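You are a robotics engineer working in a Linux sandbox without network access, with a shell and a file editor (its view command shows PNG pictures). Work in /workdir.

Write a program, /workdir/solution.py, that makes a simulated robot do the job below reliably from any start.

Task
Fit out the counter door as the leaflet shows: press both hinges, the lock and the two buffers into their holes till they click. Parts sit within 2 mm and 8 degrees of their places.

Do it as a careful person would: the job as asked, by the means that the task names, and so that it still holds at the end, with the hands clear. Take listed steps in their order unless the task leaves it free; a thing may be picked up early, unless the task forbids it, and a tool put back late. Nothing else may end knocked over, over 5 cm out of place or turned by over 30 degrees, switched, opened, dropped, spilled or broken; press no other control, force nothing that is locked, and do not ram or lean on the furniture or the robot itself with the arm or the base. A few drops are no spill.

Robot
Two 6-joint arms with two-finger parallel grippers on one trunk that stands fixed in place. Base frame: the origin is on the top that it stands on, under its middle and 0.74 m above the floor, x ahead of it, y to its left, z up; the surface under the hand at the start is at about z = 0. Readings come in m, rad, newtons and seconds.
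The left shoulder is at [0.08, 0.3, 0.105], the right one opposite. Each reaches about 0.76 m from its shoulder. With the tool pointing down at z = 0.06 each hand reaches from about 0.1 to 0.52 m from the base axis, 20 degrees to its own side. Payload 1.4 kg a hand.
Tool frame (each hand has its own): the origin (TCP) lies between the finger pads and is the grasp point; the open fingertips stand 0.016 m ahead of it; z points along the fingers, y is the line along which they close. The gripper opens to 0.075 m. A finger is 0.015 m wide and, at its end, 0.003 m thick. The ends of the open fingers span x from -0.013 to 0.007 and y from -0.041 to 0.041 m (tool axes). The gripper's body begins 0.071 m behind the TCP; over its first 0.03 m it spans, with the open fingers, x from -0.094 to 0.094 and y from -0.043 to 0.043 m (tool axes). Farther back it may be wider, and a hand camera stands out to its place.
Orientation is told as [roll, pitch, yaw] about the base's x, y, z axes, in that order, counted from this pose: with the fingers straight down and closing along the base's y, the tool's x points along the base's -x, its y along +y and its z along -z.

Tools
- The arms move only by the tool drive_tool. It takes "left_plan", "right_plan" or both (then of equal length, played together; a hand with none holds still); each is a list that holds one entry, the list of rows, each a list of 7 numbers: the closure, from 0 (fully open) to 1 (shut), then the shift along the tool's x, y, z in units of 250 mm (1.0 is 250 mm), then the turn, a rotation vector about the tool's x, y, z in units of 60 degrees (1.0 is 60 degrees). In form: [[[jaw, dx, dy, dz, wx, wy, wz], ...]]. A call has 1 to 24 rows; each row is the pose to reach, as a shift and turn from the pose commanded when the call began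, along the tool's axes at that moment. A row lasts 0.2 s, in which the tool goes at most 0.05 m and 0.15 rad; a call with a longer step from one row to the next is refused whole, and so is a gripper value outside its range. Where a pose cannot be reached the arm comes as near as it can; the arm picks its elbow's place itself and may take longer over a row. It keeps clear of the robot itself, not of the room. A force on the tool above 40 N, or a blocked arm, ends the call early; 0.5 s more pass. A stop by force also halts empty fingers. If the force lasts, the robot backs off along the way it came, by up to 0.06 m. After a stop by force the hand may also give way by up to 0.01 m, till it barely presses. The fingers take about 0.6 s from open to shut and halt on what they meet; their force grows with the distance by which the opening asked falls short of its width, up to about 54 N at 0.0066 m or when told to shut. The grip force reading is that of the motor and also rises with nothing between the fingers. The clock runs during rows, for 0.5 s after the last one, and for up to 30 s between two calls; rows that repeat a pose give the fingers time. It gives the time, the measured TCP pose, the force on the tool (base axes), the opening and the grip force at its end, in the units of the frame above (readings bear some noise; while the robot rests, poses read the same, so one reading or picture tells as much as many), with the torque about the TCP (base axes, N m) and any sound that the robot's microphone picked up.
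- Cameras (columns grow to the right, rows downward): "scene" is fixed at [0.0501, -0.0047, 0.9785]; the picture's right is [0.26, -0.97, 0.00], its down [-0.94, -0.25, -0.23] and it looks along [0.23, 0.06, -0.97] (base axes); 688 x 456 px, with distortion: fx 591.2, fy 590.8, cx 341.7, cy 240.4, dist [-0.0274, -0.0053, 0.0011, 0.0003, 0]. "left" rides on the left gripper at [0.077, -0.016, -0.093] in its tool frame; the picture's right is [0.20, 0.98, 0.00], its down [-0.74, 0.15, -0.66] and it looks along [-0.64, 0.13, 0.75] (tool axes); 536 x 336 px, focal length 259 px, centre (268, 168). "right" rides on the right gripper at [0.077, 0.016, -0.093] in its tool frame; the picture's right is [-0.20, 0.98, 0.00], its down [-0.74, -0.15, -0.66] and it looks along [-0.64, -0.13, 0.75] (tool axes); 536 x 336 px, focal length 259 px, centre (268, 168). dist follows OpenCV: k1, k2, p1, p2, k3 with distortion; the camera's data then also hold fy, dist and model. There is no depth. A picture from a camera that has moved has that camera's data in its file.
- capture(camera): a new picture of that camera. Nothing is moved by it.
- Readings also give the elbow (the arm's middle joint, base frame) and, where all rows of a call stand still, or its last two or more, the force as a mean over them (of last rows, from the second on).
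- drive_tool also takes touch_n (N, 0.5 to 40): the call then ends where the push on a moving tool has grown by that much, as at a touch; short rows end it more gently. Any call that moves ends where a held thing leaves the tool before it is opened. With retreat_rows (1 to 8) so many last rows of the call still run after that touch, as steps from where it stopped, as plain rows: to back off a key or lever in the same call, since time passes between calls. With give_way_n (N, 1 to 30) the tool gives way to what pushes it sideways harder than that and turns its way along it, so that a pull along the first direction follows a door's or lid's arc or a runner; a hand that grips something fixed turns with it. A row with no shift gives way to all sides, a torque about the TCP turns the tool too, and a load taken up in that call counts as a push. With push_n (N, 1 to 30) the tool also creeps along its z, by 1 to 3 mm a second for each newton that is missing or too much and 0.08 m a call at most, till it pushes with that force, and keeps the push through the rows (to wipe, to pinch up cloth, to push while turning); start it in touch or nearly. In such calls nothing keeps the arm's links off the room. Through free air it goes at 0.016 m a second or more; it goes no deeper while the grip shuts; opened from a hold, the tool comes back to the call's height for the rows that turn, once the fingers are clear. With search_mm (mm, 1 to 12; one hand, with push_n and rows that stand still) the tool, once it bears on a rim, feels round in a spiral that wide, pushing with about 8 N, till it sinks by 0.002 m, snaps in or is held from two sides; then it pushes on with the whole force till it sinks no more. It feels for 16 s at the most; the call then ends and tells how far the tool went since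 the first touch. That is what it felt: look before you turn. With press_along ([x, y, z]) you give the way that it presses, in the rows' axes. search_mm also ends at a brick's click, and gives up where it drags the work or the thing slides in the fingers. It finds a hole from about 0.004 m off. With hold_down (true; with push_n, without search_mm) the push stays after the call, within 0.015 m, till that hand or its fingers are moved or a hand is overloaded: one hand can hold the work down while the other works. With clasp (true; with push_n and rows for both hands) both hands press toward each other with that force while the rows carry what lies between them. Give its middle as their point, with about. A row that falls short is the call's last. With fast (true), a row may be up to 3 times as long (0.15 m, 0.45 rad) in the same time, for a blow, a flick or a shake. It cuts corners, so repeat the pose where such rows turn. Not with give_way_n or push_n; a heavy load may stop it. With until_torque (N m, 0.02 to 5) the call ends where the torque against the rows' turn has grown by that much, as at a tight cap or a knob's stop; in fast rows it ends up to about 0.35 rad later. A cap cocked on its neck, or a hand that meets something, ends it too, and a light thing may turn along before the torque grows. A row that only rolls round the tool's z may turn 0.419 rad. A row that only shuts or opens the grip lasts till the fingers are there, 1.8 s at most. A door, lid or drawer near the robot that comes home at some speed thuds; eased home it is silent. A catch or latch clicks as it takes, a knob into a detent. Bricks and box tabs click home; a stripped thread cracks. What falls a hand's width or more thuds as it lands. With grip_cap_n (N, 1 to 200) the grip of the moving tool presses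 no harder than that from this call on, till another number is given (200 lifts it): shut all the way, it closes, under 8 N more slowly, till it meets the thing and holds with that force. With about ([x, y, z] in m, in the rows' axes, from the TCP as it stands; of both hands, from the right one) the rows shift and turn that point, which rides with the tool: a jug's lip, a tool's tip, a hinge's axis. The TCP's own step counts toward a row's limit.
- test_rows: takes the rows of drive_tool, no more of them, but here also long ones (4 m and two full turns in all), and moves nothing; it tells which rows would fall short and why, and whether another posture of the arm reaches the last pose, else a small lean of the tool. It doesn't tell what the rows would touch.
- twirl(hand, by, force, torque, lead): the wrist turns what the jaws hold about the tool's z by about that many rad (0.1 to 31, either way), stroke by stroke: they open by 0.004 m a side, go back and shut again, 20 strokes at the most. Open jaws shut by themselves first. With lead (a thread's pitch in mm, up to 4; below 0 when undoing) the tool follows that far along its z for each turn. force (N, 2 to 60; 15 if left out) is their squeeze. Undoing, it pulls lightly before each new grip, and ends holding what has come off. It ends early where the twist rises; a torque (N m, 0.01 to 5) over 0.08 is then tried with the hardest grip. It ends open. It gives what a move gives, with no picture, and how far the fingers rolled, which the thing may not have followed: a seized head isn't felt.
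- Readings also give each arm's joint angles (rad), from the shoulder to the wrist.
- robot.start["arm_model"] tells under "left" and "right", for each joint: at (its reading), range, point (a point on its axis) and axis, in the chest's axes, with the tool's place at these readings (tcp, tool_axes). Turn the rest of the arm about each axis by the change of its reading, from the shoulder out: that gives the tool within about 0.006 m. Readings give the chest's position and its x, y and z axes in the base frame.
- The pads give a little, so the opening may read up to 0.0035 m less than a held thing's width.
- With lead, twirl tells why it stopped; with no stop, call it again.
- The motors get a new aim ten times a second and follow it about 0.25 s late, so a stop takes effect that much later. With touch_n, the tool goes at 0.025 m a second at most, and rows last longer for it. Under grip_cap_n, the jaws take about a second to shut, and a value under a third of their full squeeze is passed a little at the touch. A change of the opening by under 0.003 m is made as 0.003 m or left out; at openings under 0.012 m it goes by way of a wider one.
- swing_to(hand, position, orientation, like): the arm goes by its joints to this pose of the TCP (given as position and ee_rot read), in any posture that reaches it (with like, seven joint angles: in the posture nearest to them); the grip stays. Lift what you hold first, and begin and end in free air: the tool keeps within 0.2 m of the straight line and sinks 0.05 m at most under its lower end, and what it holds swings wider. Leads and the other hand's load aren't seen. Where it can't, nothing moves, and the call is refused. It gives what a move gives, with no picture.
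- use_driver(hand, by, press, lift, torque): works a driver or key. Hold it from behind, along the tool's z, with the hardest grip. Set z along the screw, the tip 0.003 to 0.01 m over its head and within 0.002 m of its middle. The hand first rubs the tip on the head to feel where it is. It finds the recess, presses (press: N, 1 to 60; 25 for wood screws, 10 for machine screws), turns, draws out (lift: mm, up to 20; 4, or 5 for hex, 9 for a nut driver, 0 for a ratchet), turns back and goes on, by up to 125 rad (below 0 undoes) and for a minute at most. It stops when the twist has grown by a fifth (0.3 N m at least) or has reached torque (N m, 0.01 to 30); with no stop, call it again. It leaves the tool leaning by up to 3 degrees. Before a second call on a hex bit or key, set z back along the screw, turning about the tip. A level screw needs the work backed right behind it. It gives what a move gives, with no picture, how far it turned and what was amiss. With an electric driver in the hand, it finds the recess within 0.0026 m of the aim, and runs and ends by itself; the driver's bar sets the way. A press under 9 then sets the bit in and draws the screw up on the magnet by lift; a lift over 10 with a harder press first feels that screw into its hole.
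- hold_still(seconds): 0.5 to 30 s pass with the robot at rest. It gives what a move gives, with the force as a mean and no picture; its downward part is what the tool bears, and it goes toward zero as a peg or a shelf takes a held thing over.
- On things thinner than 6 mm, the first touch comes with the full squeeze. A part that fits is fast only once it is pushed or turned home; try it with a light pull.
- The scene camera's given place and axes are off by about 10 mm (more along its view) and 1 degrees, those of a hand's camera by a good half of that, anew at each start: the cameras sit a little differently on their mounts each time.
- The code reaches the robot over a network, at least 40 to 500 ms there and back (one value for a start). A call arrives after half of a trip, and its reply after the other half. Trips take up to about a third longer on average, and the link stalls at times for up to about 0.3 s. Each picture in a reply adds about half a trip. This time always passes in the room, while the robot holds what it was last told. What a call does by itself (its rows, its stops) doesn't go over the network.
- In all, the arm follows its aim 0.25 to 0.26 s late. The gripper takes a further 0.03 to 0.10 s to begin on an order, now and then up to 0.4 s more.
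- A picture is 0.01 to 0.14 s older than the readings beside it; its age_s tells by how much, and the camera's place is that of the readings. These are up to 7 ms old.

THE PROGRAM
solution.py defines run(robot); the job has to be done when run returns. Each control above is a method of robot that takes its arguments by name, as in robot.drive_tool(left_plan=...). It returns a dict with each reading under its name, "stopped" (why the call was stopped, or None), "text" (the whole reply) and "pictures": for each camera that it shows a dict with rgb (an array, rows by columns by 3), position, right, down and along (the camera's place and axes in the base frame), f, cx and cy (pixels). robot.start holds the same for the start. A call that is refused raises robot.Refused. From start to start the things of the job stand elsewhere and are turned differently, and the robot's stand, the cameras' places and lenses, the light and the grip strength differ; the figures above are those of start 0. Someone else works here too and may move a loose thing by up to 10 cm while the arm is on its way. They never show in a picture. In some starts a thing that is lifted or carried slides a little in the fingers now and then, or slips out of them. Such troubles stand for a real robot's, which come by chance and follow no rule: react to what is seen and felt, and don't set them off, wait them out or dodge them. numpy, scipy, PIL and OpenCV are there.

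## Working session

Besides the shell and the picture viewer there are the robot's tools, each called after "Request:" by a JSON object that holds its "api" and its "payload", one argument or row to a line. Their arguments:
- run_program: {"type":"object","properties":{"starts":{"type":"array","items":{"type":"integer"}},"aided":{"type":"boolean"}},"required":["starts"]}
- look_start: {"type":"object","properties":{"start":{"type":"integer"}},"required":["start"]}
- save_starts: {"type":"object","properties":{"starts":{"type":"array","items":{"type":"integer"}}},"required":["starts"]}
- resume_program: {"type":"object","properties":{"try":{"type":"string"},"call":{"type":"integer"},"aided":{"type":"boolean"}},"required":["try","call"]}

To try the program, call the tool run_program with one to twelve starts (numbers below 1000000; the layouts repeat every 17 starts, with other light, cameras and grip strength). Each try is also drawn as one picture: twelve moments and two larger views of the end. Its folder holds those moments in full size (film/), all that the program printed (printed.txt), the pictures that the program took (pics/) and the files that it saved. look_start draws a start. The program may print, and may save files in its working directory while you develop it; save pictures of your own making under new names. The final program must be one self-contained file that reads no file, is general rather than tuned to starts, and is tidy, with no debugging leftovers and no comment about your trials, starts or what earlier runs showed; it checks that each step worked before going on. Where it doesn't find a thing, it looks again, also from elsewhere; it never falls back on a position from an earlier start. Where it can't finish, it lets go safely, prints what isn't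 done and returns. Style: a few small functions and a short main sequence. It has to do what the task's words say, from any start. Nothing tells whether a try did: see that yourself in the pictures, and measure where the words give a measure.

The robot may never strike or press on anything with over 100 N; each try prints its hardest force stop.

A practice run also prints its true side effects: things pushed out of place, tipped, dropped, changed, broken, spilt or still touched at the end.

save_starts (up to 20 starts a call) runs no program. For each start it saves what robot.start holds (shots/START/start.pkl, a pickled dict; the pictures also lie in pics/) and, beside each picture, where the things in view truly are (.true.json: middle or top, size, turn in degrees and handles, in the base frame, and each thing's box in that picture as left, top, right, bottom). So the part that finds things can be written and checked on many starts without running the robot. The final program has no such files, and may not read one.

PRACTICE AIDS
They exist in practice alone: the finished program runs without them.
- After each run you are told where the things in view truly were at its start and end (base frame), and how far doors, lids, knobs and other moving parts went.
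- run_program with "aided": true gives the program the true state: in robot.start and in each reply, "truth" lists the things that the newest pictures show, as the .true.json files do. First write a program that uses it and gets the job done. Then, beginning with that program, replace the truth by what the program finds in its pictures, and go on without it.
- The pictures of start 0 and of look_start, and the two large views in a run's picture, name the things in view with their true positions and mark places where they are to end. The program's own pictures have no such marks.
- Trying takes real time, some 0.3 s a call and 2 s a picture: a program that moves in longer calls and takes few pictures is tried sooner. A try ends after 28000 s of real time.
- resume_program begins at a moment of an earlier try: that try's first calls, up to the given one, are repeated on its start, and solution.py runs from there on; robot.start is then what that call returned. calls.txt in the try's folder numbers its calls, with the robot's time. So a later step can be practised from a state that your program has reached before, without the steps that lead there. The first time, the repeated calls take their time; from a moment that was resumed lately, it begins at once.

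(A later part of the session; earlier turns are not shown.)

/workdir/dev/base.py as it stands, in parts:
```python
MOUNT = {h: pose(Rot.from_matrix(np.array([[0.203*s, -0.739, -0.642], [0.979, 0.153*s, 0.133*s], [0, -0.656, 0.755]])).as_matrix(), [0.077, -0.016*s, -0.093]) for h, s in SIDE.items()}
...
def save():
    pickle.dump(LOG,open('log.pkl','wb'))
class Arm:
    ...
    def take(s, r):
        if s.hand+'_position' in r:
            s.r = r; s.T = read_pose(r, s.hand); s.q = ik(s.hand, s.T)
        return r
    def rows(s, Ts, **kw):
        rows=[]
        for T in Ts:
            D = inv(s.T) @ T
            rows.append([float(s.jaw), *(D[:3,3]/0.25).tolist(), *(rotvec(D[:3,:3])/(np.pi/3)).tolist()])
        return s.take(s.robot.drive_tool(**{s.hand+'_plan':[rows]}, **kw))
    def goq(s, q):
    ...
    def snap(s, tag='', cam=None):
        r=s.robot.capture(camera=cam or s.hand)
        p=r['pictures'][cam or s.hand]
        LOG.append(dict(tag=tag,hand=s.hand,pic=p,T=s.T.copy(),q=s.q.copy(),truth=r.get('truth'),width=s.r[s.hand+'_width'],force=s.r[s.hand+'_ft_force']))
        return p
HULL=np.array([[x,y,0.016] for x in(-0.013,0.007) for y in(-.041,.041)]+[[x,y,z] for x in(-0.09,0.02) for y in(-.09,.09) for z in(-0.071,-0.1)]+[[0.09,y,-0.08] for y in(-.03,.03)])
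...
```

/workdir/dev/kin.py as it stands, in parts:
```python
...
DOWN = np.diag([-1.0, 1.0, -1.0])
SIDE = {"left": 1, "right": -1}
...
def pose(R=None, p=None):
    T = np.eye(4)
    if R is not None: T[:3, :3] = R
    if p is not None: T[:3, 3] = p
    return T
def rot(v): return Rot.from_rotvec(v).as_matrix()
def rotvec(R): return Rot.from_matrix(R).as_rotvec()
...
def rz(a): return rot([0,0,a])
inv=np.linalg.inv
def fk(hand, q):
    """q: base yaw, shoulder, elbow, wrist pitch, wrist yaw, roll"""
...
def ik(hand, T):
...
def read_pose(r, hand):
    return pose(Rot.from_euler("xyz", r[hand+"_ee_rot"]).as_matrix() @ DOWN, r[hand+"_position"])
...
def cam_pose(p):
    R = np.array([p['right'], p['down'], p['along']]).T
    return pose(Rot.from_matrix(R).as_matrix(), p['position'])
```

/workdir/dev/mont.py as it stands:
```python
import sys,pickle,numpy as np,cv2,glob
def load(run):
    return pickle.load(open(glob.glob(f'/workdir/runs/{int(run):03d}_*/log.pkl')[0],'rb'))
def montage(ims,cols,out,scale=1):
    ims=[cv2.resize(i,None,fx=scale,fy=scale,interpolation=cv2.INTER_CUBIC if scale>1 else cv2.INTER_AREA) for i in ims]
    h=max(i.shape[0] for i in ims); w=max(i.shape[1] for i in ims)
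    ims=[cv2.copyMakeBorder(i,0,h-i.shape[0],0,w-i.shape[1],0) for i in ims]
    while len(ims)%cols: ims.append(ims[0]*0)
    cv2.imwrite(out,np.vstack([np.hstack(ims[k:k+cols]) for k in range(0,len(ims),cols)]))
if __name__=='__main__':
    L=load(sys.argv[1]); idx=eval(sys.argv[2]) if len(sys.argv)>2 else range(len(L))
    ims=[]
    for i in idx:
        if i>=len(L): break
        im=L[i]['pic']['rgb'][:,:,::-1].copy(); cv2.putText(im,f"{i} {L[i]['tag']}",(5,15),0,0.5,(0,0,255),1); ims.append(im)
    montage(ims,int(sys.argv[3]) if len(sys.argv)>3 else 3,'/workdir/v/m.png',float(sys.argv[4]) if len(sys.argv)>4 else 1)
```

View /workdir/v/m.png

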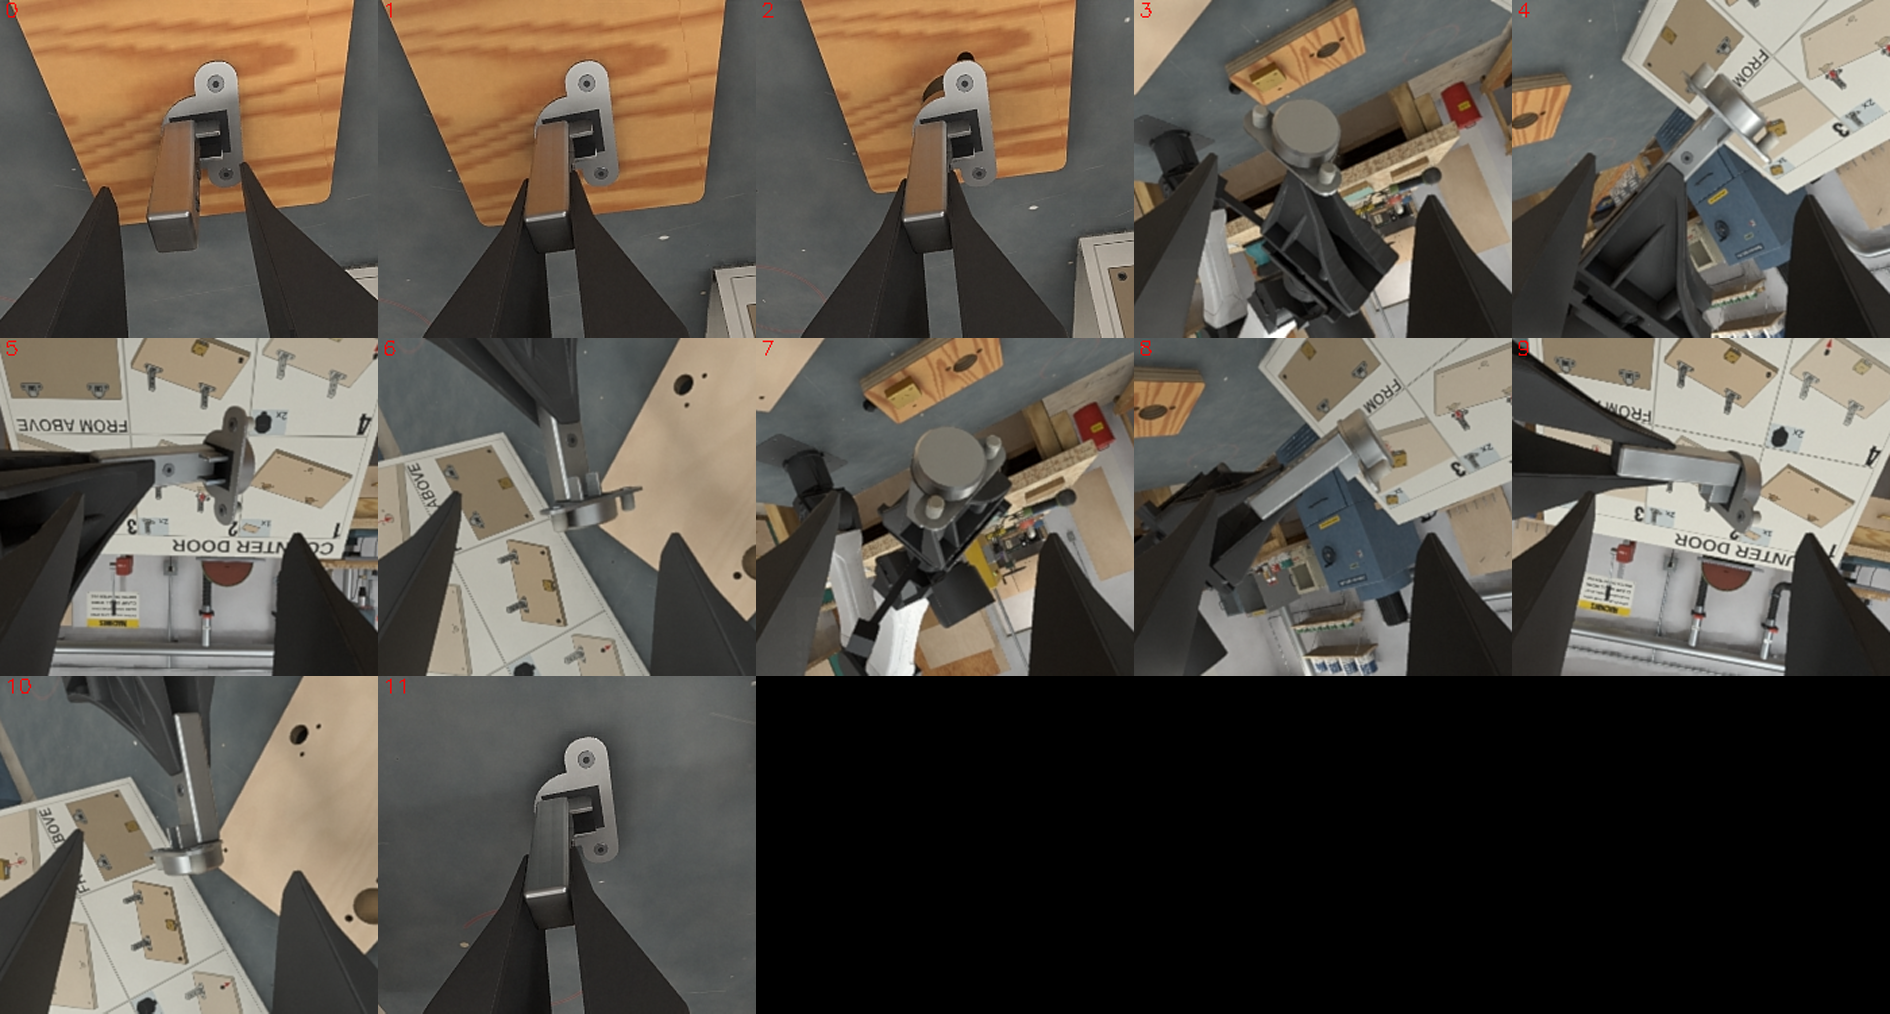

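View /workdir/v/m2.png

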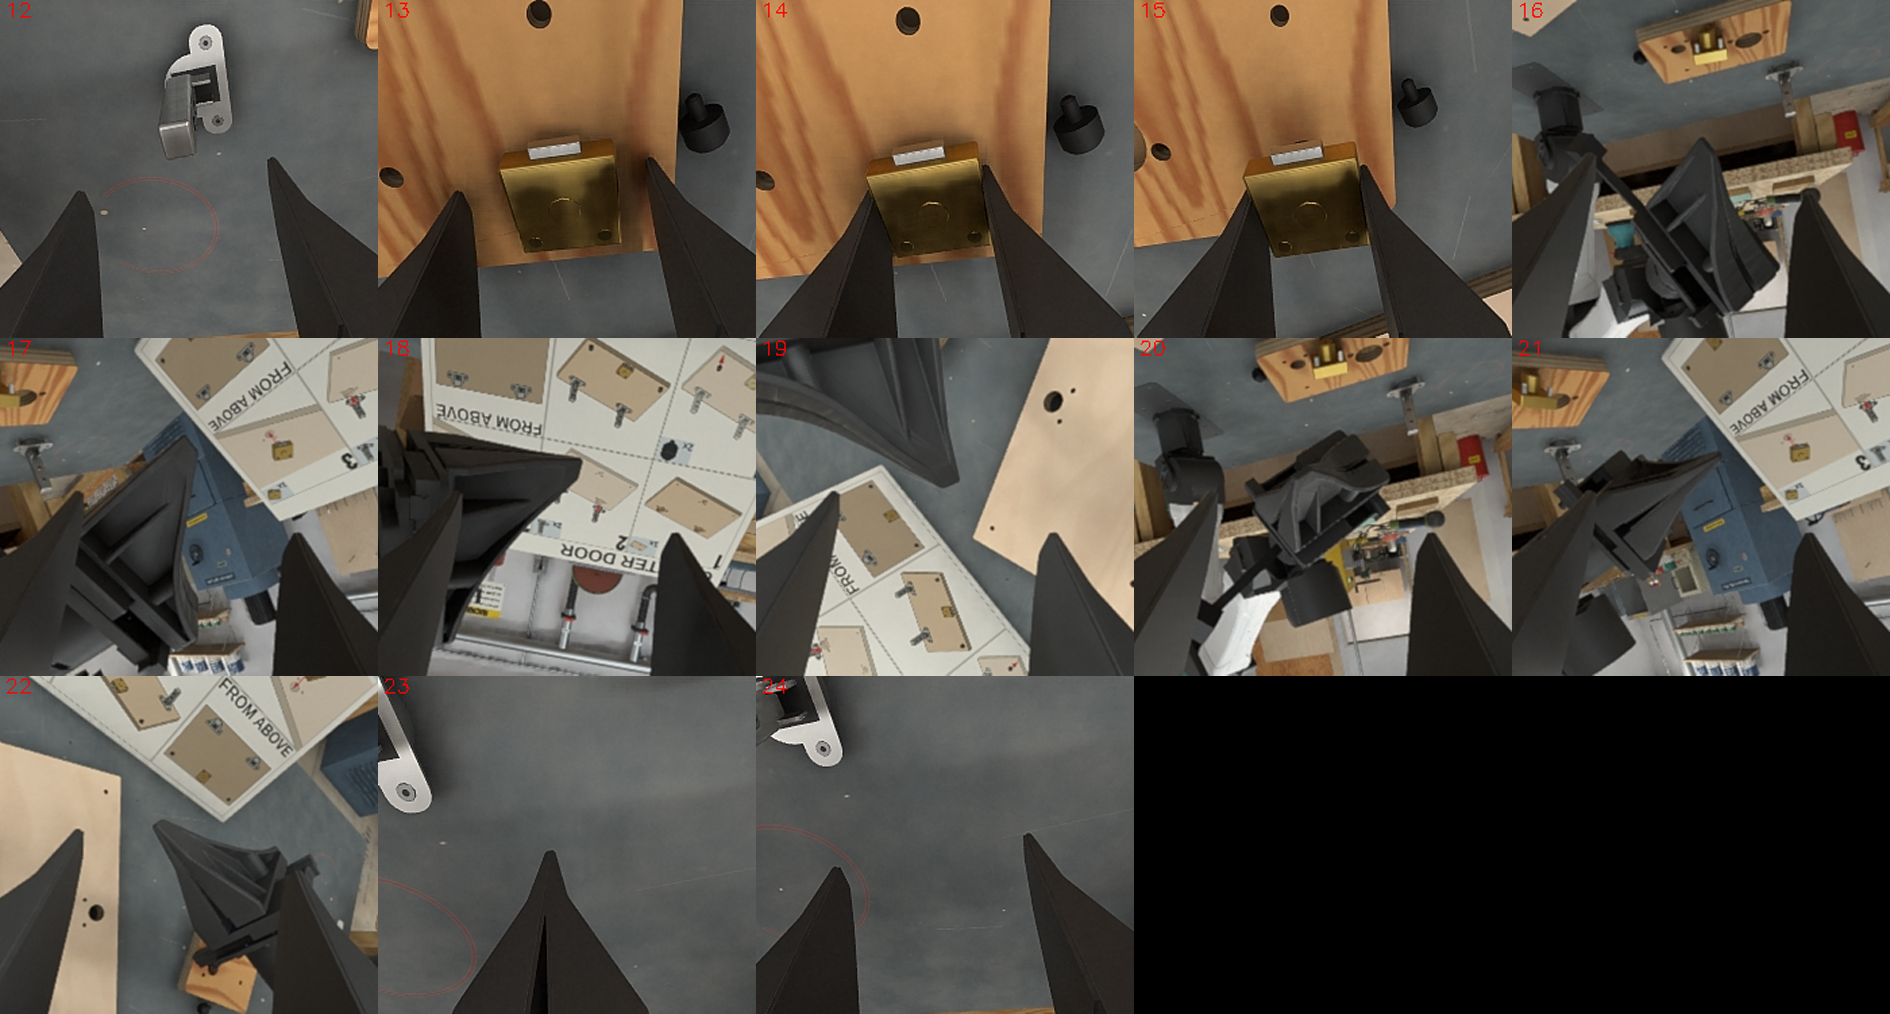

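```bash
cd /workdir/dev && cat > e4.py <<'E'
BAND=np.radians([0.55,1.4,0.95,0.9,0.85,1.0])
class J:
    def __init__(s,robot,h,T):
        s.robot,s.h=robot,h
        s.r=robot.swing_to(hand=h,position=T[:3,3].tolist(),orientation=Rot.from_matrix(T[:3,:3]@DOWN).as_euler('xyz').tolist()); s.qc=ik(h,T); s.rd()
    def rd(s): s.T=read_pose(s.r,s.h); s.q=ik(s.h,s.T)
    def play(s,qs):
        I=inv(fk(s.h,s.qc)); rows=[]
        for q in qs:
            D=I@fk(s.h,q); rows.append([0,*(D[:3,3]/.25).tolist(),*(rotvec(D[:3,:3])/(np.pi/3)).tolist()])
        s.r=s.robot.drive_tool(**{s.h+'_plan':[rows]}); s.qc=qs[-1].copy(); s.rd()
        if s.r['stopped']: print(s.r['stopped'])
def run(robot):
    rng=np.random.default_rng(0)
    h='right'; T0=pose(rz(0.3)@DOWN,[0.30,-0.06,0.07])
    A=J(robot,h,pose(rz(0.3)@DOWN,[0.30,-0.06,0.11])); q0=ik(h,T0); A.play([q0]*2)
    S=np.array([1,1,-1,1,-1,1])
    def err(T): return np.round(1000*(A.T-T)[:3,3],1)
    for name,amp,n,hold in (('d1',1.3,16,1),('d2',1.8,20,1),('d3',1.3,10,2),('ff',0,0,0)):
        bias=np.zeros(6); E=[]
        for k in range(7):
            T=pose(p=rng.uniform(-.006,.006,3))@T0; q=ik(h,T); es=[]
            for it in range(2 if amp else 3):
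                if amp:
                    qs=[q+bias+S*BAND*(-1)**i*amp*(1-0.7*i/n) for i in range(n) for _ in range(hold)]+[q+bias]*2
                    A.play(qs); bias+=0.7*(q-A.q)
                else:
                    d=q-A.q; lag=A.qc-A.q; move=abs(d)>np.radians(0.08)
                    lag=np.where(np.sign(d)*lag>0.6*BAND,lag,np.sign(d)*0.7*BAND)
                    A.play([np.where(move,q+lag,A.q+0.3*(A.qc-A.q))]*3)
                es.append(np.linalg.norm(err(T)))
            E.append(es)
            if k<3: print(name,err(T),np.round(np.degrees(A.q-q),2),np.round(np.degrees(A.qc-A.q),2))
        print(name,np.round(np.array(E).T,1))
    for h in SIDE:
        A=Arm(robot,h); A.take(robot.hold_still(seconds=0.5))
        A.goq(A.q+[0,-0.3,-0.1,0,0,0])
        n=0
        while n<14:
            q=rng.uniform([-1.1,-0.3,1.2,0.8,-0.9,-2],[-0.2,0.6,2.2,1.5,0.9,2])*[SIDE[h],1,1,1,1,1]
            C=fk(h,q)@MOUNT[h]; X=inv(C)@[0.247,0.026,0.018,1]; 
            if not(abs(X[0]/X[2])<0.35 and -0.4<X[1]/X[2]<0 and 0.15<X[2]<0.35): continue
            ok=True
            for k in range(1,16):
                T=fk(h,A.q+(q-A.q)*k/15); P=HULL@T[:3,:3].T+T[:3,3]
                if P[:,2].min()<0.05 or ((P[:,2]<0.11)&(abs(P[:,1])>0.19)).any() or P[:,0].max()>0.46 or np.hypot(P[:,0],P[:,1]).min()<0.11: ok=False
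            if not ok: continue
            A.goq(q); A.snap('cal'); n+=1
        A.goq(np.array([A.q[0],-0.2,1.6,1.2,0,0])); A.goq(np.array([0.2*SIDE[h],-0.2,1.6,1.2,0,0]))
        if h=='left': pass
    save()
E
sed -i 's/for h in SIDE:$/for h in ("right","left"):/' e4.py
cat kin.py base.py e4.py > ../solution.py
```

```text
(no output)
```

Request:
{"api": "run_program", "payload": {
  "starts": [0,17],
  "aided": true
}}

```text
start 0: the program ran to its end; ended at 346 s after 131 calls; force stops 0; side effects: none; picture: runs/008_start0/film.png
truly, at the start (base frame, m): counter door blank middle [0.247, 0.026, 0.009], turned 22.0 degrees; concealed hinge middle [0.366, 0.27, 0.046], turned 2.0 degrees; concealed hinge middle [0.36, -0.255, 0.046], turned -180.0 degrees; brass cupboard lock middle [0.272, -0.232, 0.016], turned 0.0 degrees; door buffer middle [0.266, 0.342, 0.008], turned -149.0 degrees; door buffer middle [0.219, -0.247, 0.008], turned 112.0 degrees; hinge parts board middle [0.326, 0.268, 0.009], turned -88.0 degrees; lock parts board middle [0.32, -0.255, 0.009], turned -90.0 degrees; counter door leaflet middle [0.572, 0.037, 0.133], turned -88.0 degrees
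truly, at the end (base frame, m): counter door blank middle [0.247, 0.026, 0.009], turned 22.0 degrees; concealed hinge middle [0.366, 0.27, 0.046], turned 2.0 degrees; concealed hinge middle [0.36, -0.255, 0.046], turned -180.0 degrees; brass cupboard lock middle [0.272, -0.232, 0.016], turned 0.0 degrees; door buffer middle [0.266, 0.342, 0.008], turned -149.0 degrees; door buffer middle [0.219, -0.247, 0.008], turned 112.0 degrees; hinge parts board middle [0.326, 0.268, 0.009], turned -88.0 degrees; lock parts board middle [0.32, -0.255, 0.009], turned -90.0 degrees; routing template middle [0.43, -0.76, 0.169], turned 90.0 degrees; counter door leaflet middle [0.572, 0.037, 0.133], turned -88.0 degrees
d1 [-1.2  0.8 -2.3] [ 0.1   0.54 -0.13  0.15 -0.31 -0.13] [-0.24 -0.85  0.17 -0.36  0.61  0.35]
d1 [ 1.   0.3 -1.6] [-0.04  0.29 -0.06 -0.18  0.1   0.18] [ 0.22 -1.29 -0.38  0.31  0.32  0.31]
d1 [-0.8 -0.4  4.6] [ 0.08 -0.82  0.04  0.26  0.11  0.14] [-0.23  0.19 -0.5  -0.27  0.11 -0.4 ]
d1 [[3.2 7.3 5.6 3.6 7.7 5.1 4. ]
 [2.7 1.9 4.7 3.5 3.8 2.5 0.8]]
d2 [ 0.2  0.4 -0.5] [ 0.03  0.24 -0.22  0.13  0.05  0.14] [ 0.03 -0.35 -0.08  0.02 -0.15 -0.12]
d2 [-0.8  0.3  0.9] [ 0.06 -0.05 -0.12  0.23 -0.15 -0.06] [-0.16 -0.13 -0.39  0.02  0.05 -0.25]
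d2 [1.  1.2 0.2] [-0.04  0.15 -0.29 -0.06 -0.16 -0.04] [-0.16  0.18 -0.26 -0.01  0.21 -0.2 ]
d2 [[3.1 2.4 3.7 3.5 1.5 2.4 1. ]
 [0.7 1.2 1.6 1.4 1.4 0.9 1.4]]
d3 [-0.9  1.  -1.1] [ 0.16  0.23 -0.04  0.02 -0.1   0.27] [-0.26 -0.31 -0.04 -0.04  0.09 -0.22]
d3 [ 0.3 -0.4 -0.1] [-0.05  0.14 -0.16  0.17  0.06 -0.05] [-0.1  -0.36 -0.   -0.14 -0.07 -0.02]
d3 [-0.5 -0.8  1. ] [-0.04 -0.24  0.12  0.12  0.    0.02] [-0.09 -0.06 -0.15 -0.22  0.02  0.02]
d3 [[1.5 1.1 0.5 1.6 1.8 1.6 1.8]
 [1.7 0.5 1.4 1.4 0.1 0.4 0.6]]
ff [ 0.9 -0.9 -0.3] [-0.23  0.12 -0.1   0.08 -0.05 -0.06] [-0.15 -0.01 -0.15  0.55  0.08 -0.64]
ff [ 0.  -0.   0.3] [-0.02 -0.02 -0.04  0.06  0.    0.15] [ 0.03  0.13  0.06 -0.26 -0.01  0.82]
ff [0.4 0.6 0.2] [ 0.03 -0.09  0.04 -0.21 -0.01 -0.09] [-0.07 -1.8   0.62  0.22  0.   -1.06]
ff [[0.7 0.3 4.1 1.3 3.3 1.8 3.2]
 [0.9 0.3 0.9 0.8 1.6 1.  0.9]
 [1.3 0.3 0.7 1.8 2.8 1.4 1.4]]

start 17: the program ran to its end; ended at 350 s after 130 calls; force stops 0; side effects: none; picture: runs/008_start17/film.png
truly, at the start (base frame, m): counter door blank middle [0.247, 0.026, 0.009], turned 22.0 degrees; concealed hinge middle [0.366, 0.27, 0.046], turned 2.0 degrees; concealed hinge middle [0.36, -0.255, 0.046], turned -180.0 degrees; brass cupboard lock middle [0.272, -0.232, 0.016], turned 0.0 degrees; door buffer middle [0.266, 0.342, 0.008], turned -149.0 degrees; door buffer middle [0.219, -0.247, 0.008], turned 112.0 degrees; hinge parts board middle [0.326, 0.268, 0.009], turned -88.0 degrees; lock parts board middle [0.32, -0.255, 0.009], turned -90.0 degrees; counter door leaflet middle [0.572, 0.037, 0.133], turned -88.0 degrees
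truly, at the end (base frame, m): counter door blank middle [0.247, 0.026, 0.009], turned 22.0 degrees; concealed hinge middle [0.366, 0.27, 0.046], turned 2.0 degrees; concealed hinge middle [0.36, -0.255, 0.046], turned -180.0 degrees; brass cupboard lock middle [0.272, -0.232, 0.016], turned 0.0 degrees; door buffer middle [0.266, 0.342, 0.008], turned -149.0 degrees; door buffer middle [0.219, -0.247, 0.008], turned 112.0 degrees; hinge parts board middle [0.326, 0.268, 0.009], turned -88.0 degrees; lock parts board middle [0.32, -0.255, 0.009], turned -90.0 degrees; routing template middle [0.43, -0.76, 0.169], turned 90.0 degrees; counter door leaflet middle [0.572, 0.037, 0.133], turned -88.0 degrees
d1 [-0.8 -0.  -2.3] [ 0.1   0.49 -0.09  0.16 -0.   -0.13] [-0.26 -1.05  0.35 -0.46  0.35  0.33]
d1 [-0.7 -1.6 -1.1] [-0.07 -0.29  0.65 -0.31  0.1   0.1 ] [ 0.24 -0.82 -0.84  0.43  0.21  0.32]
d1 [-1.1  0.4  3.4] [ 0.15 -0.52 -0.08  0.29  0.02  0.27] [-0.23  0.49 -0.6  -0.21  0.16 -0.42]
d1 [[3.7 6.2 7.7 1.9 7.5 4.4 3.1]
 [2.4 2.1 3.6 1.5 2.7 2.1 0.6]]
d2 [-0.9 -0.8 -2.5] [-0.02  0.21  0.33 -0.11 -0.02  0.09] [ 0.12 -0.42 -0.6   0.17 -0.01 -0.11]
d2 [0.3 1.2 1.9] [ 0.11 -0.11 -0.33  0.13  0.01  0.11] [-0.17 -0.17  0.02  0.04 -0.04 -0.37]
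d2 [-0.3 -0.8 -1.2] [-0.06  0.3  -0.08  0.22 -0.01 -0.17] [-0.15 -0.04 -0.32 -0.27 -0.02 -0.16]
d2 [[3.6 2.7 3.4 3.9 1.7 1.5 2.1]
 [2.8 2.3 1.5 1.2 1.1 2.3 1. ]]
d3 [ 0.4 -0.4 -0.6] [-0.12  0.23 -0.15  0.13 -0.09 -0.12] [ 0.06 -0.41  0.22 -0.19 -0.    0.06]
d3 [-0.5 -0.4 -0.2] [0.02 0.   0.06 0.09 0.06 0.08] [-0.02 -0.33 -0.08 -0.22 -0.15  0.  ]
d3 [ 0.3  0.4 -0.7] [-0.01 -0.01  0.17 -0.31 -0.05 -0.01] [ 0.01 -0.29 -0.17  0.06 -0.01  0.05]
d3 [[1.1 1.6 0.7 1.1 2.3 0.9 1.8]
 [0.8 0.7 0.9 1.6 0.4 1.3 1.6]]
ff [-0.2  0.6  0.3] [ 0.13 -0.03 -0.05 -0.02  0.05 -0.05] [ 0.26 -0.95 -0.32 -0.61 -0.06 -0.65]
ff [ 0.5 -0.9 -0.3] [-0.06  0.05 -0.01  0.06  0.21 -0.11] [0.19 0.06 0.28 0.57 0.39 0.39]
ff [ 0.5 -0.2 -1.7] [-0.15  0.23  0.1  -0.17 -0.07  0.14] [-0.24  0.75 -0.32 -0.46 -0.52 -0.19]
ff [[1.8 1.3 5.6 2.2 3.8 0.8 3. ]
 [1.4 0.4 1.1 1.4 2.8 0.8 3.2]
 [0.7 1.1 1.8 1.  0.8 0.8 1.6]]
```

```bash
cd /workdir; ls runs
```

```text
003_start12
004_start0
005_start0
006_start0
007_start0
008_start0
008_start17
```

```bash
cd /workdir/dev && cat > cal.py <<'E'
from kin import *
from mont import *
import glob
from scipy.optimize import least_squares
from scipy.ndimage import map_coordinates
np.set_printoptions(precision=2,suppress=True,linewidth=200)
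def proj(p,X): return X[...,:2]/X[...,2:]*p['f']+[p['cx']-0.5,p['cy']-0.5]
def ap(T,X): return X@T[:3,:3].T+T[:3,3]
HOLES=[(s*95,78,35.5) for s in(-1,1)]+[(s*95+t*22.5,68.5,8.5) for s in(-1,1) for t in(-1,1)]+[(0,-74,19.5),(13.5,-60.5,5.5),(-13.5,-60.5,5.5),(138,-82,6.5),(-138,-82,6.5)]
X=np.array([[.16,-.1,0],[.16,.1,0],[-.16,.1,0],[-.16,-.1,0]])
pts=[];tan=[];ids=[]
for a,b in zip(X,np.roll(X,-1,0)):
    for t in np.linspace(.03,.97,50): pts.append(a+(b-a)*t); tan.append((b-a)/np.linalg.norm(b-a)); ids.append(-1)
for i,(x,y,d) in enumerate(HOLES):
    for a in np.linspace(0,2*np.pi,24 if d>10 else 10,endpoint=False):
        pts.append(np.array([x+d/2*np.cos(a),y+d/2*np.sin(a),0])/1000); tan.append([np.sin(a),-np.cos(a),0]); ids.append(i)
pts=np.array(pts);tan=np.array(tan);ids=np.array(ids)
def upd(T,x): return pose(rot(x[:3]),x[3:])@T
def fitdoor(p,M):
    g=np.log(p['rgb'].astype('f4')+20).mean(2); gs=cv2.GaussianBlur(g,(0,0),2); gy,gx=np.gradient(gs)
    def un(M):
        u=proj(p,ap(M,pts)); t=proj(p,ap(M,pts+1e-4*tan))-u; t/=np.linalg.norm(t,axis=1)[:,None]; return u,np.c_[t[:,1],-t[:,0]]
    u,n=un(M); best=[]
    for dx in range(-30,31,2):
        for dy in range(-30,31,2):
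            v=np.round(u+[dx,dy]).astype(int); ok=(v[:,0]>=0)&(v[:,0]<536)&(v[:,1]>=0)&(v[:,1]<336); v=v[ok]
            best.append((np.clip(gx[v[:,1],v[:,0]]*n[ok,0]+gy[v[:,1],v[:,0]]*n[ok,1],-.02,.06).sum(),dx,dy))
    _,dx,dy=max(best); M=upd(M,np.array([-dy/p['f'],dx/p['f'],0,0,0,0]))
    lin=p['rgb'].astype('f4').mean(2)
    for reach in (10,8,6,4,3,2,2):
        u,n=un(M); s=np.arange(-reach,reach+.01,.125); S=u[:,None]+n[:,None]*s[:,None]
        v=map_coordinates(lin,[S[...,1],S[...,0]],order=3,mode='nearest'); d=np.gradient(v,axis=1)*8
        k=d.argmax(1); ok=(d.max(1)>15)&(u.min(1)>3)&(u[:,0]<532)&(u[:,1]<332)&(v.max(1)>0.7*np.percentile(v.max(1),70)); q=u+n*s[k][:,None]
        r=least_squares(lambda x:((proj(p,ap(upd(M,x),pts))-q)*n).sum(1)[ok],np.zeros(6),loss='cauchy',f_scale=reach/8); M=upd(M,r.x)
    return M,np.median(abs(r.fun)),ok,q,n
if __name__=='__main__':
  D=pose(rz(np.radians(22)),[0.247,0.026,0.018]); out={}
  for run in sorted(glob.glob('../runs/008*')):
    L=pickle.load(open(run+'/log.pkl','rb')); print(run); out[run]=[]
    for l in L:
        p=l['pic']; C=cam_pose(p); M,res,ok,q,n=fitdoor(p,inv(C)@D); Ct=D@inv(M)
        Tt=Ct@inv(C)@l['T']; E=inv(l['T'])@Tt
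        print(l['hand'][0],l['q'],'res %.2f %d'%(res,ok.sum()),'tcp w',1000*(Tt-l['T'])[:3,3],'tool',1000*E[:3,3],'rot tool',np.degrees(rotvec(E[:3,:3])),'w',np.degrees(l['T'][:3,:3]@rotvec(E[:3,:3])))
        out[run].append(dict(hand=l['hand'],q=l['q'],T=l['T'],C=C,Ct=Ct,M=M,ok=ok,uv=q,n=n,res=res))
  pickle.dump(out,open('cal.pkl','wb'))
E
python3 cal.py
```

```text
../runs/008_start0
r [ 1.02  0.2   1.39  1.36 -0.01  1.96] res 0.14 227 tcp w [ 5.47 -3.12 -3.76] tool [-6.05  1.89  3.69] rot tool [ 0.35 -2.58 -1.73] w [-2.42 -1.5   1.28]
r [ 0.62  0.07  1.8   1.24 -0.27 -0.75] res 0.14 300 tcp w [-2.93  1.95  1.53] tool [-1.56  3.44 -0.64] rot tool [ 1.51  2.05 -1.66] w [-2.08 -1.47  1.65]
r [ 0.75 -0.3   2.14  0.97 -0.42 -0.54] res 0.13 289 tcp w [-1.29 -0.06 -1.  ] tool [0.82 1.09 0.9 ] rot tool [ 2.04  1.87 -1.52] w [-2.19 -2.19  0.63]
r [ 1.04 -0.22  2.08  1.03  0.09  0.01] res 0.13 311 tcp w [-0.44  2.05 -0.27] tool [-1.4   1.49  0.51] rot tool [ 2.52  0.82 -1.99] w [-2.37 -1.98  1.21]
r [ 0.95  0.14  1.55  1.39 -0.03  0.22] res 0.24 235 tcp w [ 0.12  3.97 -0.5 ] tool [-2.71  2.83  0.79] rot tool [ 2.95  0.06 -2.  ] w [-2.26 -2.07  1.83]
r [ 0.57 -0.21  1.82  1.4  -0.37  0.14] res 0.15 236 tcp w [-0.3   2.87 -0.28] tool [-0.93  2.39  1.35] rot tool [ 2.69  0.29 -1.68] w [-2.39 -1.53  1.43]
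r [ 1.08 -0.2   2.    1.04  0.08 -1.77] res 0.14 264 tcp w [-3.53 -3.61 -1.43] tool [-2.34  4.69 -0.18] rot tool [-1.15  1.84 -1.77] w [-1.96 -1.72  1.03]
r [ 1.1   0.06  1.68  1.13  0.33 -1.41] res 0.13 271 tcp w [-3.88 -0.26 -0.7 ] tool [-2.85  2.58 -0.94] rot tool [-0.5   2.1  -2.28] w [-2.45 -1.49  1.29]
r [ 0.84  0.51  1.39  1.42 -0.59 -0.81] res 0.13 163 tcp w [ 0.16  2.21 -1.24] tool [-1.78 -0.98  1.53] rot tool [ 1.72  2.11 -1.56] w [-1.11 -2.27  1.85]
r [ 0.92  0.21  1.38  1.29 -0.38  1.99] res 0.23 281 tcp w [ 5.17 -1.12 -8.11] tool [-6.88  3.17  6.03] rot tool [ 0.47 -2.87 -1.38] w [-2.48 -1.66  1.19]
r [ 0.29  0.22  1.89  0.94 -0.74  1.84] res 0.13 227 tcp w [ 0.8  -1.71 -7.08] tool [-6.    1.31  4.  ] rot tool [ 0.57 -2.38 -1.17] w [-2.2  -0.58  1.47]
r [ 0.7   0.13  1.53  1.43 -0.57  1.11] res 0.13 302 tcp w [ 3.88  1.17 -6.04] tool [-5.72  0.94  4.39] rot tool [ 1.97 -2.   -1.12] w [-2.18 -1.66  1.27]
r [ 0.74  0.02  1.45  1.32 -0.57  0.82] res 0.13 266 tcp w [ 2.68  2.26 -5.08] tool [-3.5  -1.16  4.95] rot tool [ 2.73 -1.25 -1.22] w [-2.54 -1.93  0.59]
r [ 0.72 -0.16  1.69  1.43 -0.46 -1.23] res 0.14 283 tcp w [-4.44  0.36 -0.47] tool [-1.69  3.92  1.35] rot tool [ 0.23  2.23 -1.61] w [-1.67 -1.8   1.27]
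l [-0.31 -0.23  2.    1.2   0.65 -0.56] res 0.14 195 tcp w [ 6.97 -2.58 -7.4 ] tool [-7.73  1.02  7.02] rot tool [-1.22 -1.75  1.57] w [ 1.47 -2.17 -0.38]
l [-0.45  0.19  1.73  1.34  0.54 -0.25] res 0.14 152 tcp w [ 6.89 -5.26 -8.47] tool [-9.75 -0.1   7.2 ] rot tool [-1.87 -1.69  1.13] w [ 1.26 -2.38 -0.63]
l [-0.99  0.01  1.54  1.48 -0.24  0.97] res 0.14 301 tcp w [  0.15 -12.44  -4.33] tool [-12.06   3.82   3.68] rot tool [-1.65  0.93  0.59] w [ 0.41 -1.85 -0.58]
l [-0.44 -0.08  1.98  1.33  0.46  1.5 ] res 0.13 294 tcp w [ 1.03 -9.95 -2.5 ] tool [-7.15  4.88  5.6 ] rot tool [-0.84  1.84  1.47] w [ 1.08 -1.93 -1.18]
l [-0.48 -0.28  2.01  1.23  0.6  -0.6 ] res 0.25 226 tcp w [ 8.93 -2.57 -8.74] tool [-10.18   1.83   7.47] rot tool [-1.01 -1.66  1.49] w [ 0.99 -2.19 -0.45]
l [-0.49  0.14  1.68  1.37  0.72 -1.13] res 0.13 261 tcp w [  1.42  -1.81 -12.8 ] tool [-8.1   0.69 10.15] rot tool [ 0.   -2.55  1.92] w [ 1.03 -2.9  -0.85]
l [-0.37 -0.22  2.09  0.89  0.76 -1.74] res 0.15 306 tcp w [  1.15  -2.27 -10.88] tool [-6.51  1.19  9.01] rot tool [ 0.55 -1.62  1.72] w [ 1.31 -2.   -0.36]
l [-0.36 -0.06  1.75  1.27  0.38  0.59] res 0.13 239 tcp w [ 6.34 -9.23 -1.49] tool [-9.95  0.94  5.28] rot tool [-1.76  0.17  1.33] w [ 1.13 -1.8  -0.63]
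l [-0.78 -0.02  1.63  1.26  0.11  1.09] res 0.13 216 tcp w [  0.88 -11.57  -1.6 ] tool [-10.03   3.79   4.69] rot tool [-1.3   1.02  1.  ] w [ 0.66 -1.75 -0.48]
l [-0.99  0.08  1.66  1.32 -0.18  1.37] res 0.13 215 tcp w [ -2.34 -11.65  -3.4 ] tool [-10.41   6.2    2.45] rot tool [-0.97  1.65  0.58] w [ 0.6  -1.83 -0.53]
l [-0.47  0.19  1.68  1.47  0.57 -1.98] res 0.14 165 tcp w [ -2.78   2.37 -10.29] tool [-6.54 -1.34  8.64] rot tool [ 1.91 -1.26  1.82] w [ 0.61 -2.58 -1.24]
l [-0.62  0.34  1.53  1.4   0.41  0.13] res 0.14 221 tcp w [ 7.04 -7.28 -8.42] tool [-10.78   2.53   7.13] rot tool [-2.   -0.74  1.11] w [ 0.67 -2.13 -0.87]
l [-1.03 -0.29  1.86  1.36 -0.11  0.57] res 0.13 319 tcp w [  3.23 -11.69  -2.62] tool [-11.24   2.72   4.51] rot tool [-1.83  0.12  0.76] w [ 0.22 -1.9  -0.52]
l [-0.31 -0.03  1.63  1.34  0.59 -1.49] res 0.13 285 tcp w [  2.64  -0.39 -10.82] tool [-6.57  0.14  9.  ] rot tool [ 0.32 -1.68  1.61] w [ 1.35 -1.77 -0.73]
../runs/008_start17
r [ 1.01  0.19  1.4   1.34 -0.01  1.93] res 0.25 221 tcp w [ 2.18 -3.6   1.34] tool [-4.07 -0.15 -1.73] rot tool [ 0.68 -2.28 -1.78] w [-2.4  -1.14  1.34]
r [ 0.62  0.07  1.81  1.23 -0.27 -0.75] res 0.14 295 tcp w [ 2.09 -3.35  6.65] tool [ 1.41 -1.44 -7.47] rot tool [ 1.72  2.51 -1.69] w [-2.57 -1.59  1.72]
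r [ 0.77 -0.29  2.13  0.97 -0.41 -0.53] res 0.13 286 tcp w [ 2.59 -6.85  2.  ] tool [ 4.32 -3.32 -5.29] rot tool [ 2.31  2.21 -1.57] w [-2.57 -2.39  0.61]
r [ 1.03 -0.23  2.09  1.03  0.09  0.01] res 0.14 314 tcp w [ 0.54 -3.56  4.63] tool [ 1.46 -2.77 -4.95] rot tool [ 2.77  1.14 -1.93] w [-2.76 -2.    1.06]
r [ 0.96  0.14  1.56  1.38 -0.03  0.22] res 0.25 239 tcp w [ 0.47 -1.41  4.56] tool [ 0.34 -1.18 -4.64] rot tool [ 3.21  0.35 -1.96] w [-2.64 -2.03  1.79]
r [ 0.56 -0.21  1.81  1.39 -0.37  0.12] res 0.14 222 tcp w [ 1.31 -2.62  3.8 ] tool [-0.44 -1.3  -4.6 ] rot tool [ 2.89  0.77 -1.71] w [-2.79 -1.26  1.57]
r [ 1.08 -0.21  2.01  1.05  0.07 -1.76] res 0.13 264 tcp w [ 2.28 -3.39  5.76] tool [ 3.91  0.94 -5.8 ] rot tool [-1.05  1.96 -1.88] w [-1.91 -1.88  1.15]
r [ 1.1   0.06  1.67  1.14  0.33 -1.41] res 0.14 277 tcp w [-0.31 -1.37  6.22] tool [ 2.28 -0.67 -5.91] rot tool [-0.35  2.36 -2.37] w [-2.51 -1.78  1.36]
r [ 0.84  0.5   1.41  1.4  -0.59 -0.81] res 0.25 169 tcp w [ 6.27 -3.34  1.68] tool [ 2.38 -4.21 -5.47] rot tool [ 2.12  2.32 -1.49] w [-1.35 -2.68  1.76]
r [ 0.92  0.23  1.39  1.3  -0.37  1.99] res 0.23 283 tcp w [ 3.51 -3.3  -1.78] tool [-4.98  1.25 -0.24] rot tool [ 0.6  -2.52 -1.46] w [-2.21 -1.37  1.44]
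r [ 0.3   0.22  1.9   0.92 -0.76  1.85] res 0.13 232 tcp w [ 1.41 -3.15 -1.06] tool [-3.04  1.18 -1.55] rot tool [ 0.95 -2.15 -1.12] w [-2.01 -0.28  1.63]
r [ 0.69  0.13  1.52  1.43 -0.57  1.11] res 0.13 304 tcp w [ 3.49 -2.55 -0.36] tool [-3.81 -0.76 -1.92] rot tool [ 2.29 -1.72 -1.1 ] w [-2.34 -1.33  1.47]
r [ 0.75  0.02  1.45  1.32 -0.57  0.82] res 0.13 274 tcp w [ 1.7  -3.83 -2.05] tool [-1.67 -4.26 -0.92] rot tool [ 3.02 -0.97 -1.22] w [-2.81 -1.73  0.81]
r [ 0.72 -0.16  1.69  1.43 -0.46 -1.23] res 0.25 292 tcp w [ 1.1  -3.87  3.02] tool [ 2.09  0.5  -4.55] rot tool [ 0.64  2.6  -1.53] w [-1.87 -2.24  0.99]
l [-0.62 -0.13  1.95  1.11  0.2   0.55] res 0.16 304 tcp w [-1.62  2.46 -0.4 ] tool [ 2.89 -0.59 -0.4 ] rot tool [-1.8   0.84  1.49] w [ 1.51 -1.72 -0.97]
l [-0.56 -0.14  1.97  1.03  0.45  0.66] res 0.13 267 tcp w [-2.22  1.72 -2.13] tool [ 3.08 -1.35  1.05] rot tool [-1.39  1.27  1.98] w [ 1.56 -1.84 -1.28]
l [-0.31 -0.23  2.03  1.15  0.69 -0.54] res 0.22 193 tcp w [-5.75 -2.13 -1.6 ] tool [5.62 0.42 2.89] rot tool [-1.04 -0.69  2.35] w [ 1.03 -1.95 -1.49]
l [-0.44  0.19  1.75  1.36  0.54 -0.26] res 0.22 175 tcp w [-3.49 -0.48 -2.49] tool [2.47 0.53 3.5 ] rot tool [-1.34 -0.98  1.92] w [ 0.55 -1.93 -1.56]
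l [-0.99  0.01  1.54  1.48 -0.25  0.98] res 0.12 312 tcp w [-1.64 -0.84  1.99] tool [-1.08 -0.69 -2.39] rot tool [-1.5   1.58  1.13] w [ 1.18 -1.94 -0.94]
l [-0.45 -0.09  2.    1.32  0.46  1.49] res 0.14 292 tcp w [ 1.27  3.06 -2.11] tool [3.89 0.32 0.43] rot tool [-0.64  2.54  1.99] w [ 1.64 -2.2  -1.81]
l [-0.46 -0.27  2.    1.23  0.6  -0.58] res 0.25 241 tcp w [-3.89 -0.63 -1.78] tool [3.56 0.9  2.29] rot tool [-1.04 -0.94  1.96] w [ 0.88 -1.88 -1.23]
l [-0.48  0.13  1.68  1.38  0.72 -1.14] res 0.13 284 tcp w [-4.31 -3.63 -2.29] tool [3.   0.84 5.23] rot tool [ 0.08 -1.69  2.2 ] w [ 0.33 -2.47 -1.22]
l [-0.38 -0.21  2.09  0.88  0.76 -1.74] res 0.12 318 tcp w [-3.84 -5.28  0.4 ] tool [4.94 2.24 3.67] rot tool [ 0.7  -0.96  2.29] w [ 0.65 -2.36 -0.82]
l [-0.37 -0.06  1.74  1.28  0.38  0.6 ] res 0.13 251 tcp w [-3.4   1.07 -0.72] tool [ 2.9  -2.18  0.14] rot tool [-1.51  0.86  1.94] w [ 1.58 -1.52 -1.41]
l [-0.79 -0.02  1.64  1.26  0.1   1.08] res 0.13 233 tcp w [-1.22  1.3   0.76] tool [ 0.66 -1.37 -1.21] rot tool [-1.23  1.76  1.48] w [ 1.44 -2.02 -0.83]
l [-0.98  0.09  1.66  1.32 -0.18  1.38] res 0.12 254 tcp w [ 0.67 -0.87  2.83] tool [ 0.29  1.4  -2.68] rot tool [-0.95  2.17  1.1 ] w [ 1.08 -2.16 -0.99]
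l [-0.47  0.19  1.68  1.47  0.56 -1.98] res 0.14 188 tcp w [-1.23 -5.22 -2.21] tool [ 3.78 -0.17  4.39] rot tool [ 2.09 -0.76  2.36] w [-0.05 -2.91 -1.42]
l [-0.62  0.35  1.54  1.39  0.42  0.13] res 0.14 227 tcp w [-3.12  1.07 -2.42] tool [ 2.83 -0.08  2.96] rot tool [-1.91 -0.01  1.58] w [ 0.87 -1.7  -1.58]
```

```bash
cd /workdir/dev && cat > cal2.py <<'E'
from kin import *
from scipy.optimize import least_squares
np.set_printoptions(precision=2,suppress=True,linewidth=200)
out=pickle.load(open('cal.pkl','rb'))
def tw(x): return pose(rot(x[:3]),x[3:])
for run,L in out.items():
  for h in SIDE:
    S=[l for l in L if l['hand']==h]
    for model in ('joints+mount','+base','const'):
        def pred(x,l):
            M=inv(l['T'])@l['C']
            if model=='const':
                T=l['T'].copy(); T[:3,:3]=rot(x[:3])@T[:3,:3]; T[:3,3]+=x[12:15]
            else:
                T=fk(h,l['q']+x[:6])
                if model=='+base': T=tw(np.r_[x[15:18],x[12:15]])@T
            return T@tw(x[6:12])@M
        def f(x):
            r=[]
            for l in S:
                E=inv(l['Ct'])@pred(x,l); c=np.array([0,0,0.22])
                r+=list((E[:3,:3]@c+E[:3,3]-c)/0.0005)+list(rotvec(E[:3,:3])/0.003)
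            return np.r_[r,x[:6]/0.05,x[6:9]/0.01,x[9:12]/0.005,x[12:15]/0.02,x[15:18]/0.02]
        r=least_squares(f,np.zeros(18)); x=r.x; e=r.fun[:-18].reshape(-1,6)
        print(run[-8:],h,model,'rms mm',e[:,:3].std(0)*.5,'deg',np.degrees(e[:,3:].std(0)*.003),'q',np.degrees(x[:6]),'mount',np.degrees(x[6:9]),x[9:12]*1000,'base',x[12:15]*1000,np.degrees(x[15:]))
E
python3 cal2.py
```

```text
8_start0 left joints+mount rms mm [1.07 0.93 0.87] deg [0.42 0.27 0.18] q [-1.11 -0.2   0.26 -1.32 -1.81 -0.09] mount [ 0.22 -0.1  -0.01] [-7.23  0.24  4.35] base [0. 0. 0.] [0. 0. 0.]
8_start0 left +base rms mm [0.53 0.61 0.59] deg [0.19 0.23 0.17] q [-0.46 -0.26 -0.24 -0.61 -1.21  0.32] mount [ 0.13 -0.09  0.  ] [-6.95  0.83  2.46] base [-0.09 -0.98 -7.64] [ 0.61 -0.45 -0.07]
8_start0 left const rms mm [0.71 1.3  1.59] deg [0.31 0.33 0.24] q [ 0.8  -2.13 -0.94 -0.   -0.    0.  ] mount [ 0.02 -0.26 -0.25] [-6.81  2.52  0.06] base [ 0.72 -4.93 -5.53] [0. 0. 0.]
8_start0 right joints+mount rms mm [1.46 1.09 1.08] deg [0.28 0.23 0.29] q [ 0.74  0.53 -0.31  0.61  2.16 -1.07] mount [ 0.43 -0.23 -0.09] [-3.68  4.46 -0.02] base [0. 0. 0.] [0. 0. 0.]
8_start0 right +base rms mm [0.66 0.42 0.7 ] deg [0.13 0.15 0.2 ] q [-0.08  0.25 -0.11  1.15  1.7  -1.69] mount [ 0.4  -0.22 -0.11] [-3.44  3.94 -3.42] base [ 0.47  5.18 -6.45] [-0.21 -0.67  0.01]
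8_start0 right const rms mm [1.56 1.16 2.23] deg [0.3  0.37 0.32] q [-1.97 -1.4   0.9   0.   -0.   -0.  ] mount [ 0.39 -0.11 -0.46] [-3.29  2.45 -0.51] base [-0.16 -1.05 -3.1 ] [0. 0. 0.]
_start17 left joints+mount rms mm [1.1  0.87 0.95] deg [0.34 0.25 0.2 ] q [-1.26 -0.71  1.   -1.6  -1.85  0.26] mount [0.42 0.59 0.03] [ 3.59 -2.29 -1.78] base [0. 0. 0.] [0. 0. 0.]
_start17 left +base rms mm [0.63 0.66 0.42] deg [0.12 0.18 0.15] q [-0.61 -0.38 -0.18 -0.64 -1.14  0.66] mount [0.37 0.6  0.04] [ 3.86 -1.49 -2.31] base [-1.51  1.1  -8.23] [ 0.72 -0.5  -0.07]
_start17 left const rms mm [0.79 1.23 1.62] deg [0.28 0.28 0.22] q [ 0.85 -2.18 -1.04 -0.    0.   -0.  ] mount [0.23 0.5  0.2 ] [ 3.85  0.58 -4.41] base [-1.64 -3.51 -5.04] [0. 0. 0.]
_start17 right joints+mount rms mm [1.41 1.2  0.96] deg [0.2  0.24 0.26] q [ 0.43  0.74 -0.68  0.87  2.16 -1.4 ] mount [ 0.69  0.06 -0.07] [-0.15  1.84 -4.96] base [0. 0. 0.] [0. 0. 0.]
_start17 right +base rms mm [0.74 0.56 0.79] deg [0.15 0.16 0.22] q [-0.02  0.11 -0.18  1.23  1.66 -1.64] mount [ 0.65  0.07 -0.08] [-0.06  1.45 -8.45] base [ 2.66  3.68 -6.87] [-0.37 -0.61  0.05]
_start17 right const rms mm [1.47 1.14 2.39] deg [0.32 0.39 0.31] q [-2.01 -1.35  0.82  0.   -0.    0.  ] mount [ 0.65  0.18 -0.56] [ 0.13 -0.1  -5.67] base [ 1.8  -1.76 -2.72] [0. 0. 0.]
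```

```bash
cd /workdir/dev && python3 -c "
from mont import *
L=load(7)
def g(im): return (255*(im[:,:,::-1]/255.)**0.55).astype('u1')
ims=[g(L[17]['pic']['rgb'][50:336,100:400]),g(L[18]['pic']['rgb'][40:326,40:340]),g(L[19]['pic']['rgb'][0:286,50:350]),g(L[21]['pic']['rgb'][30:316,60:360]),g(L[12]['pic']['rgb'][50:336,120:420]),g(L[23]['pic']['rgb'][50:336,120:420])]
montage(ims,3,'../v/m.png',2)
"
```

```text
(no output)
```

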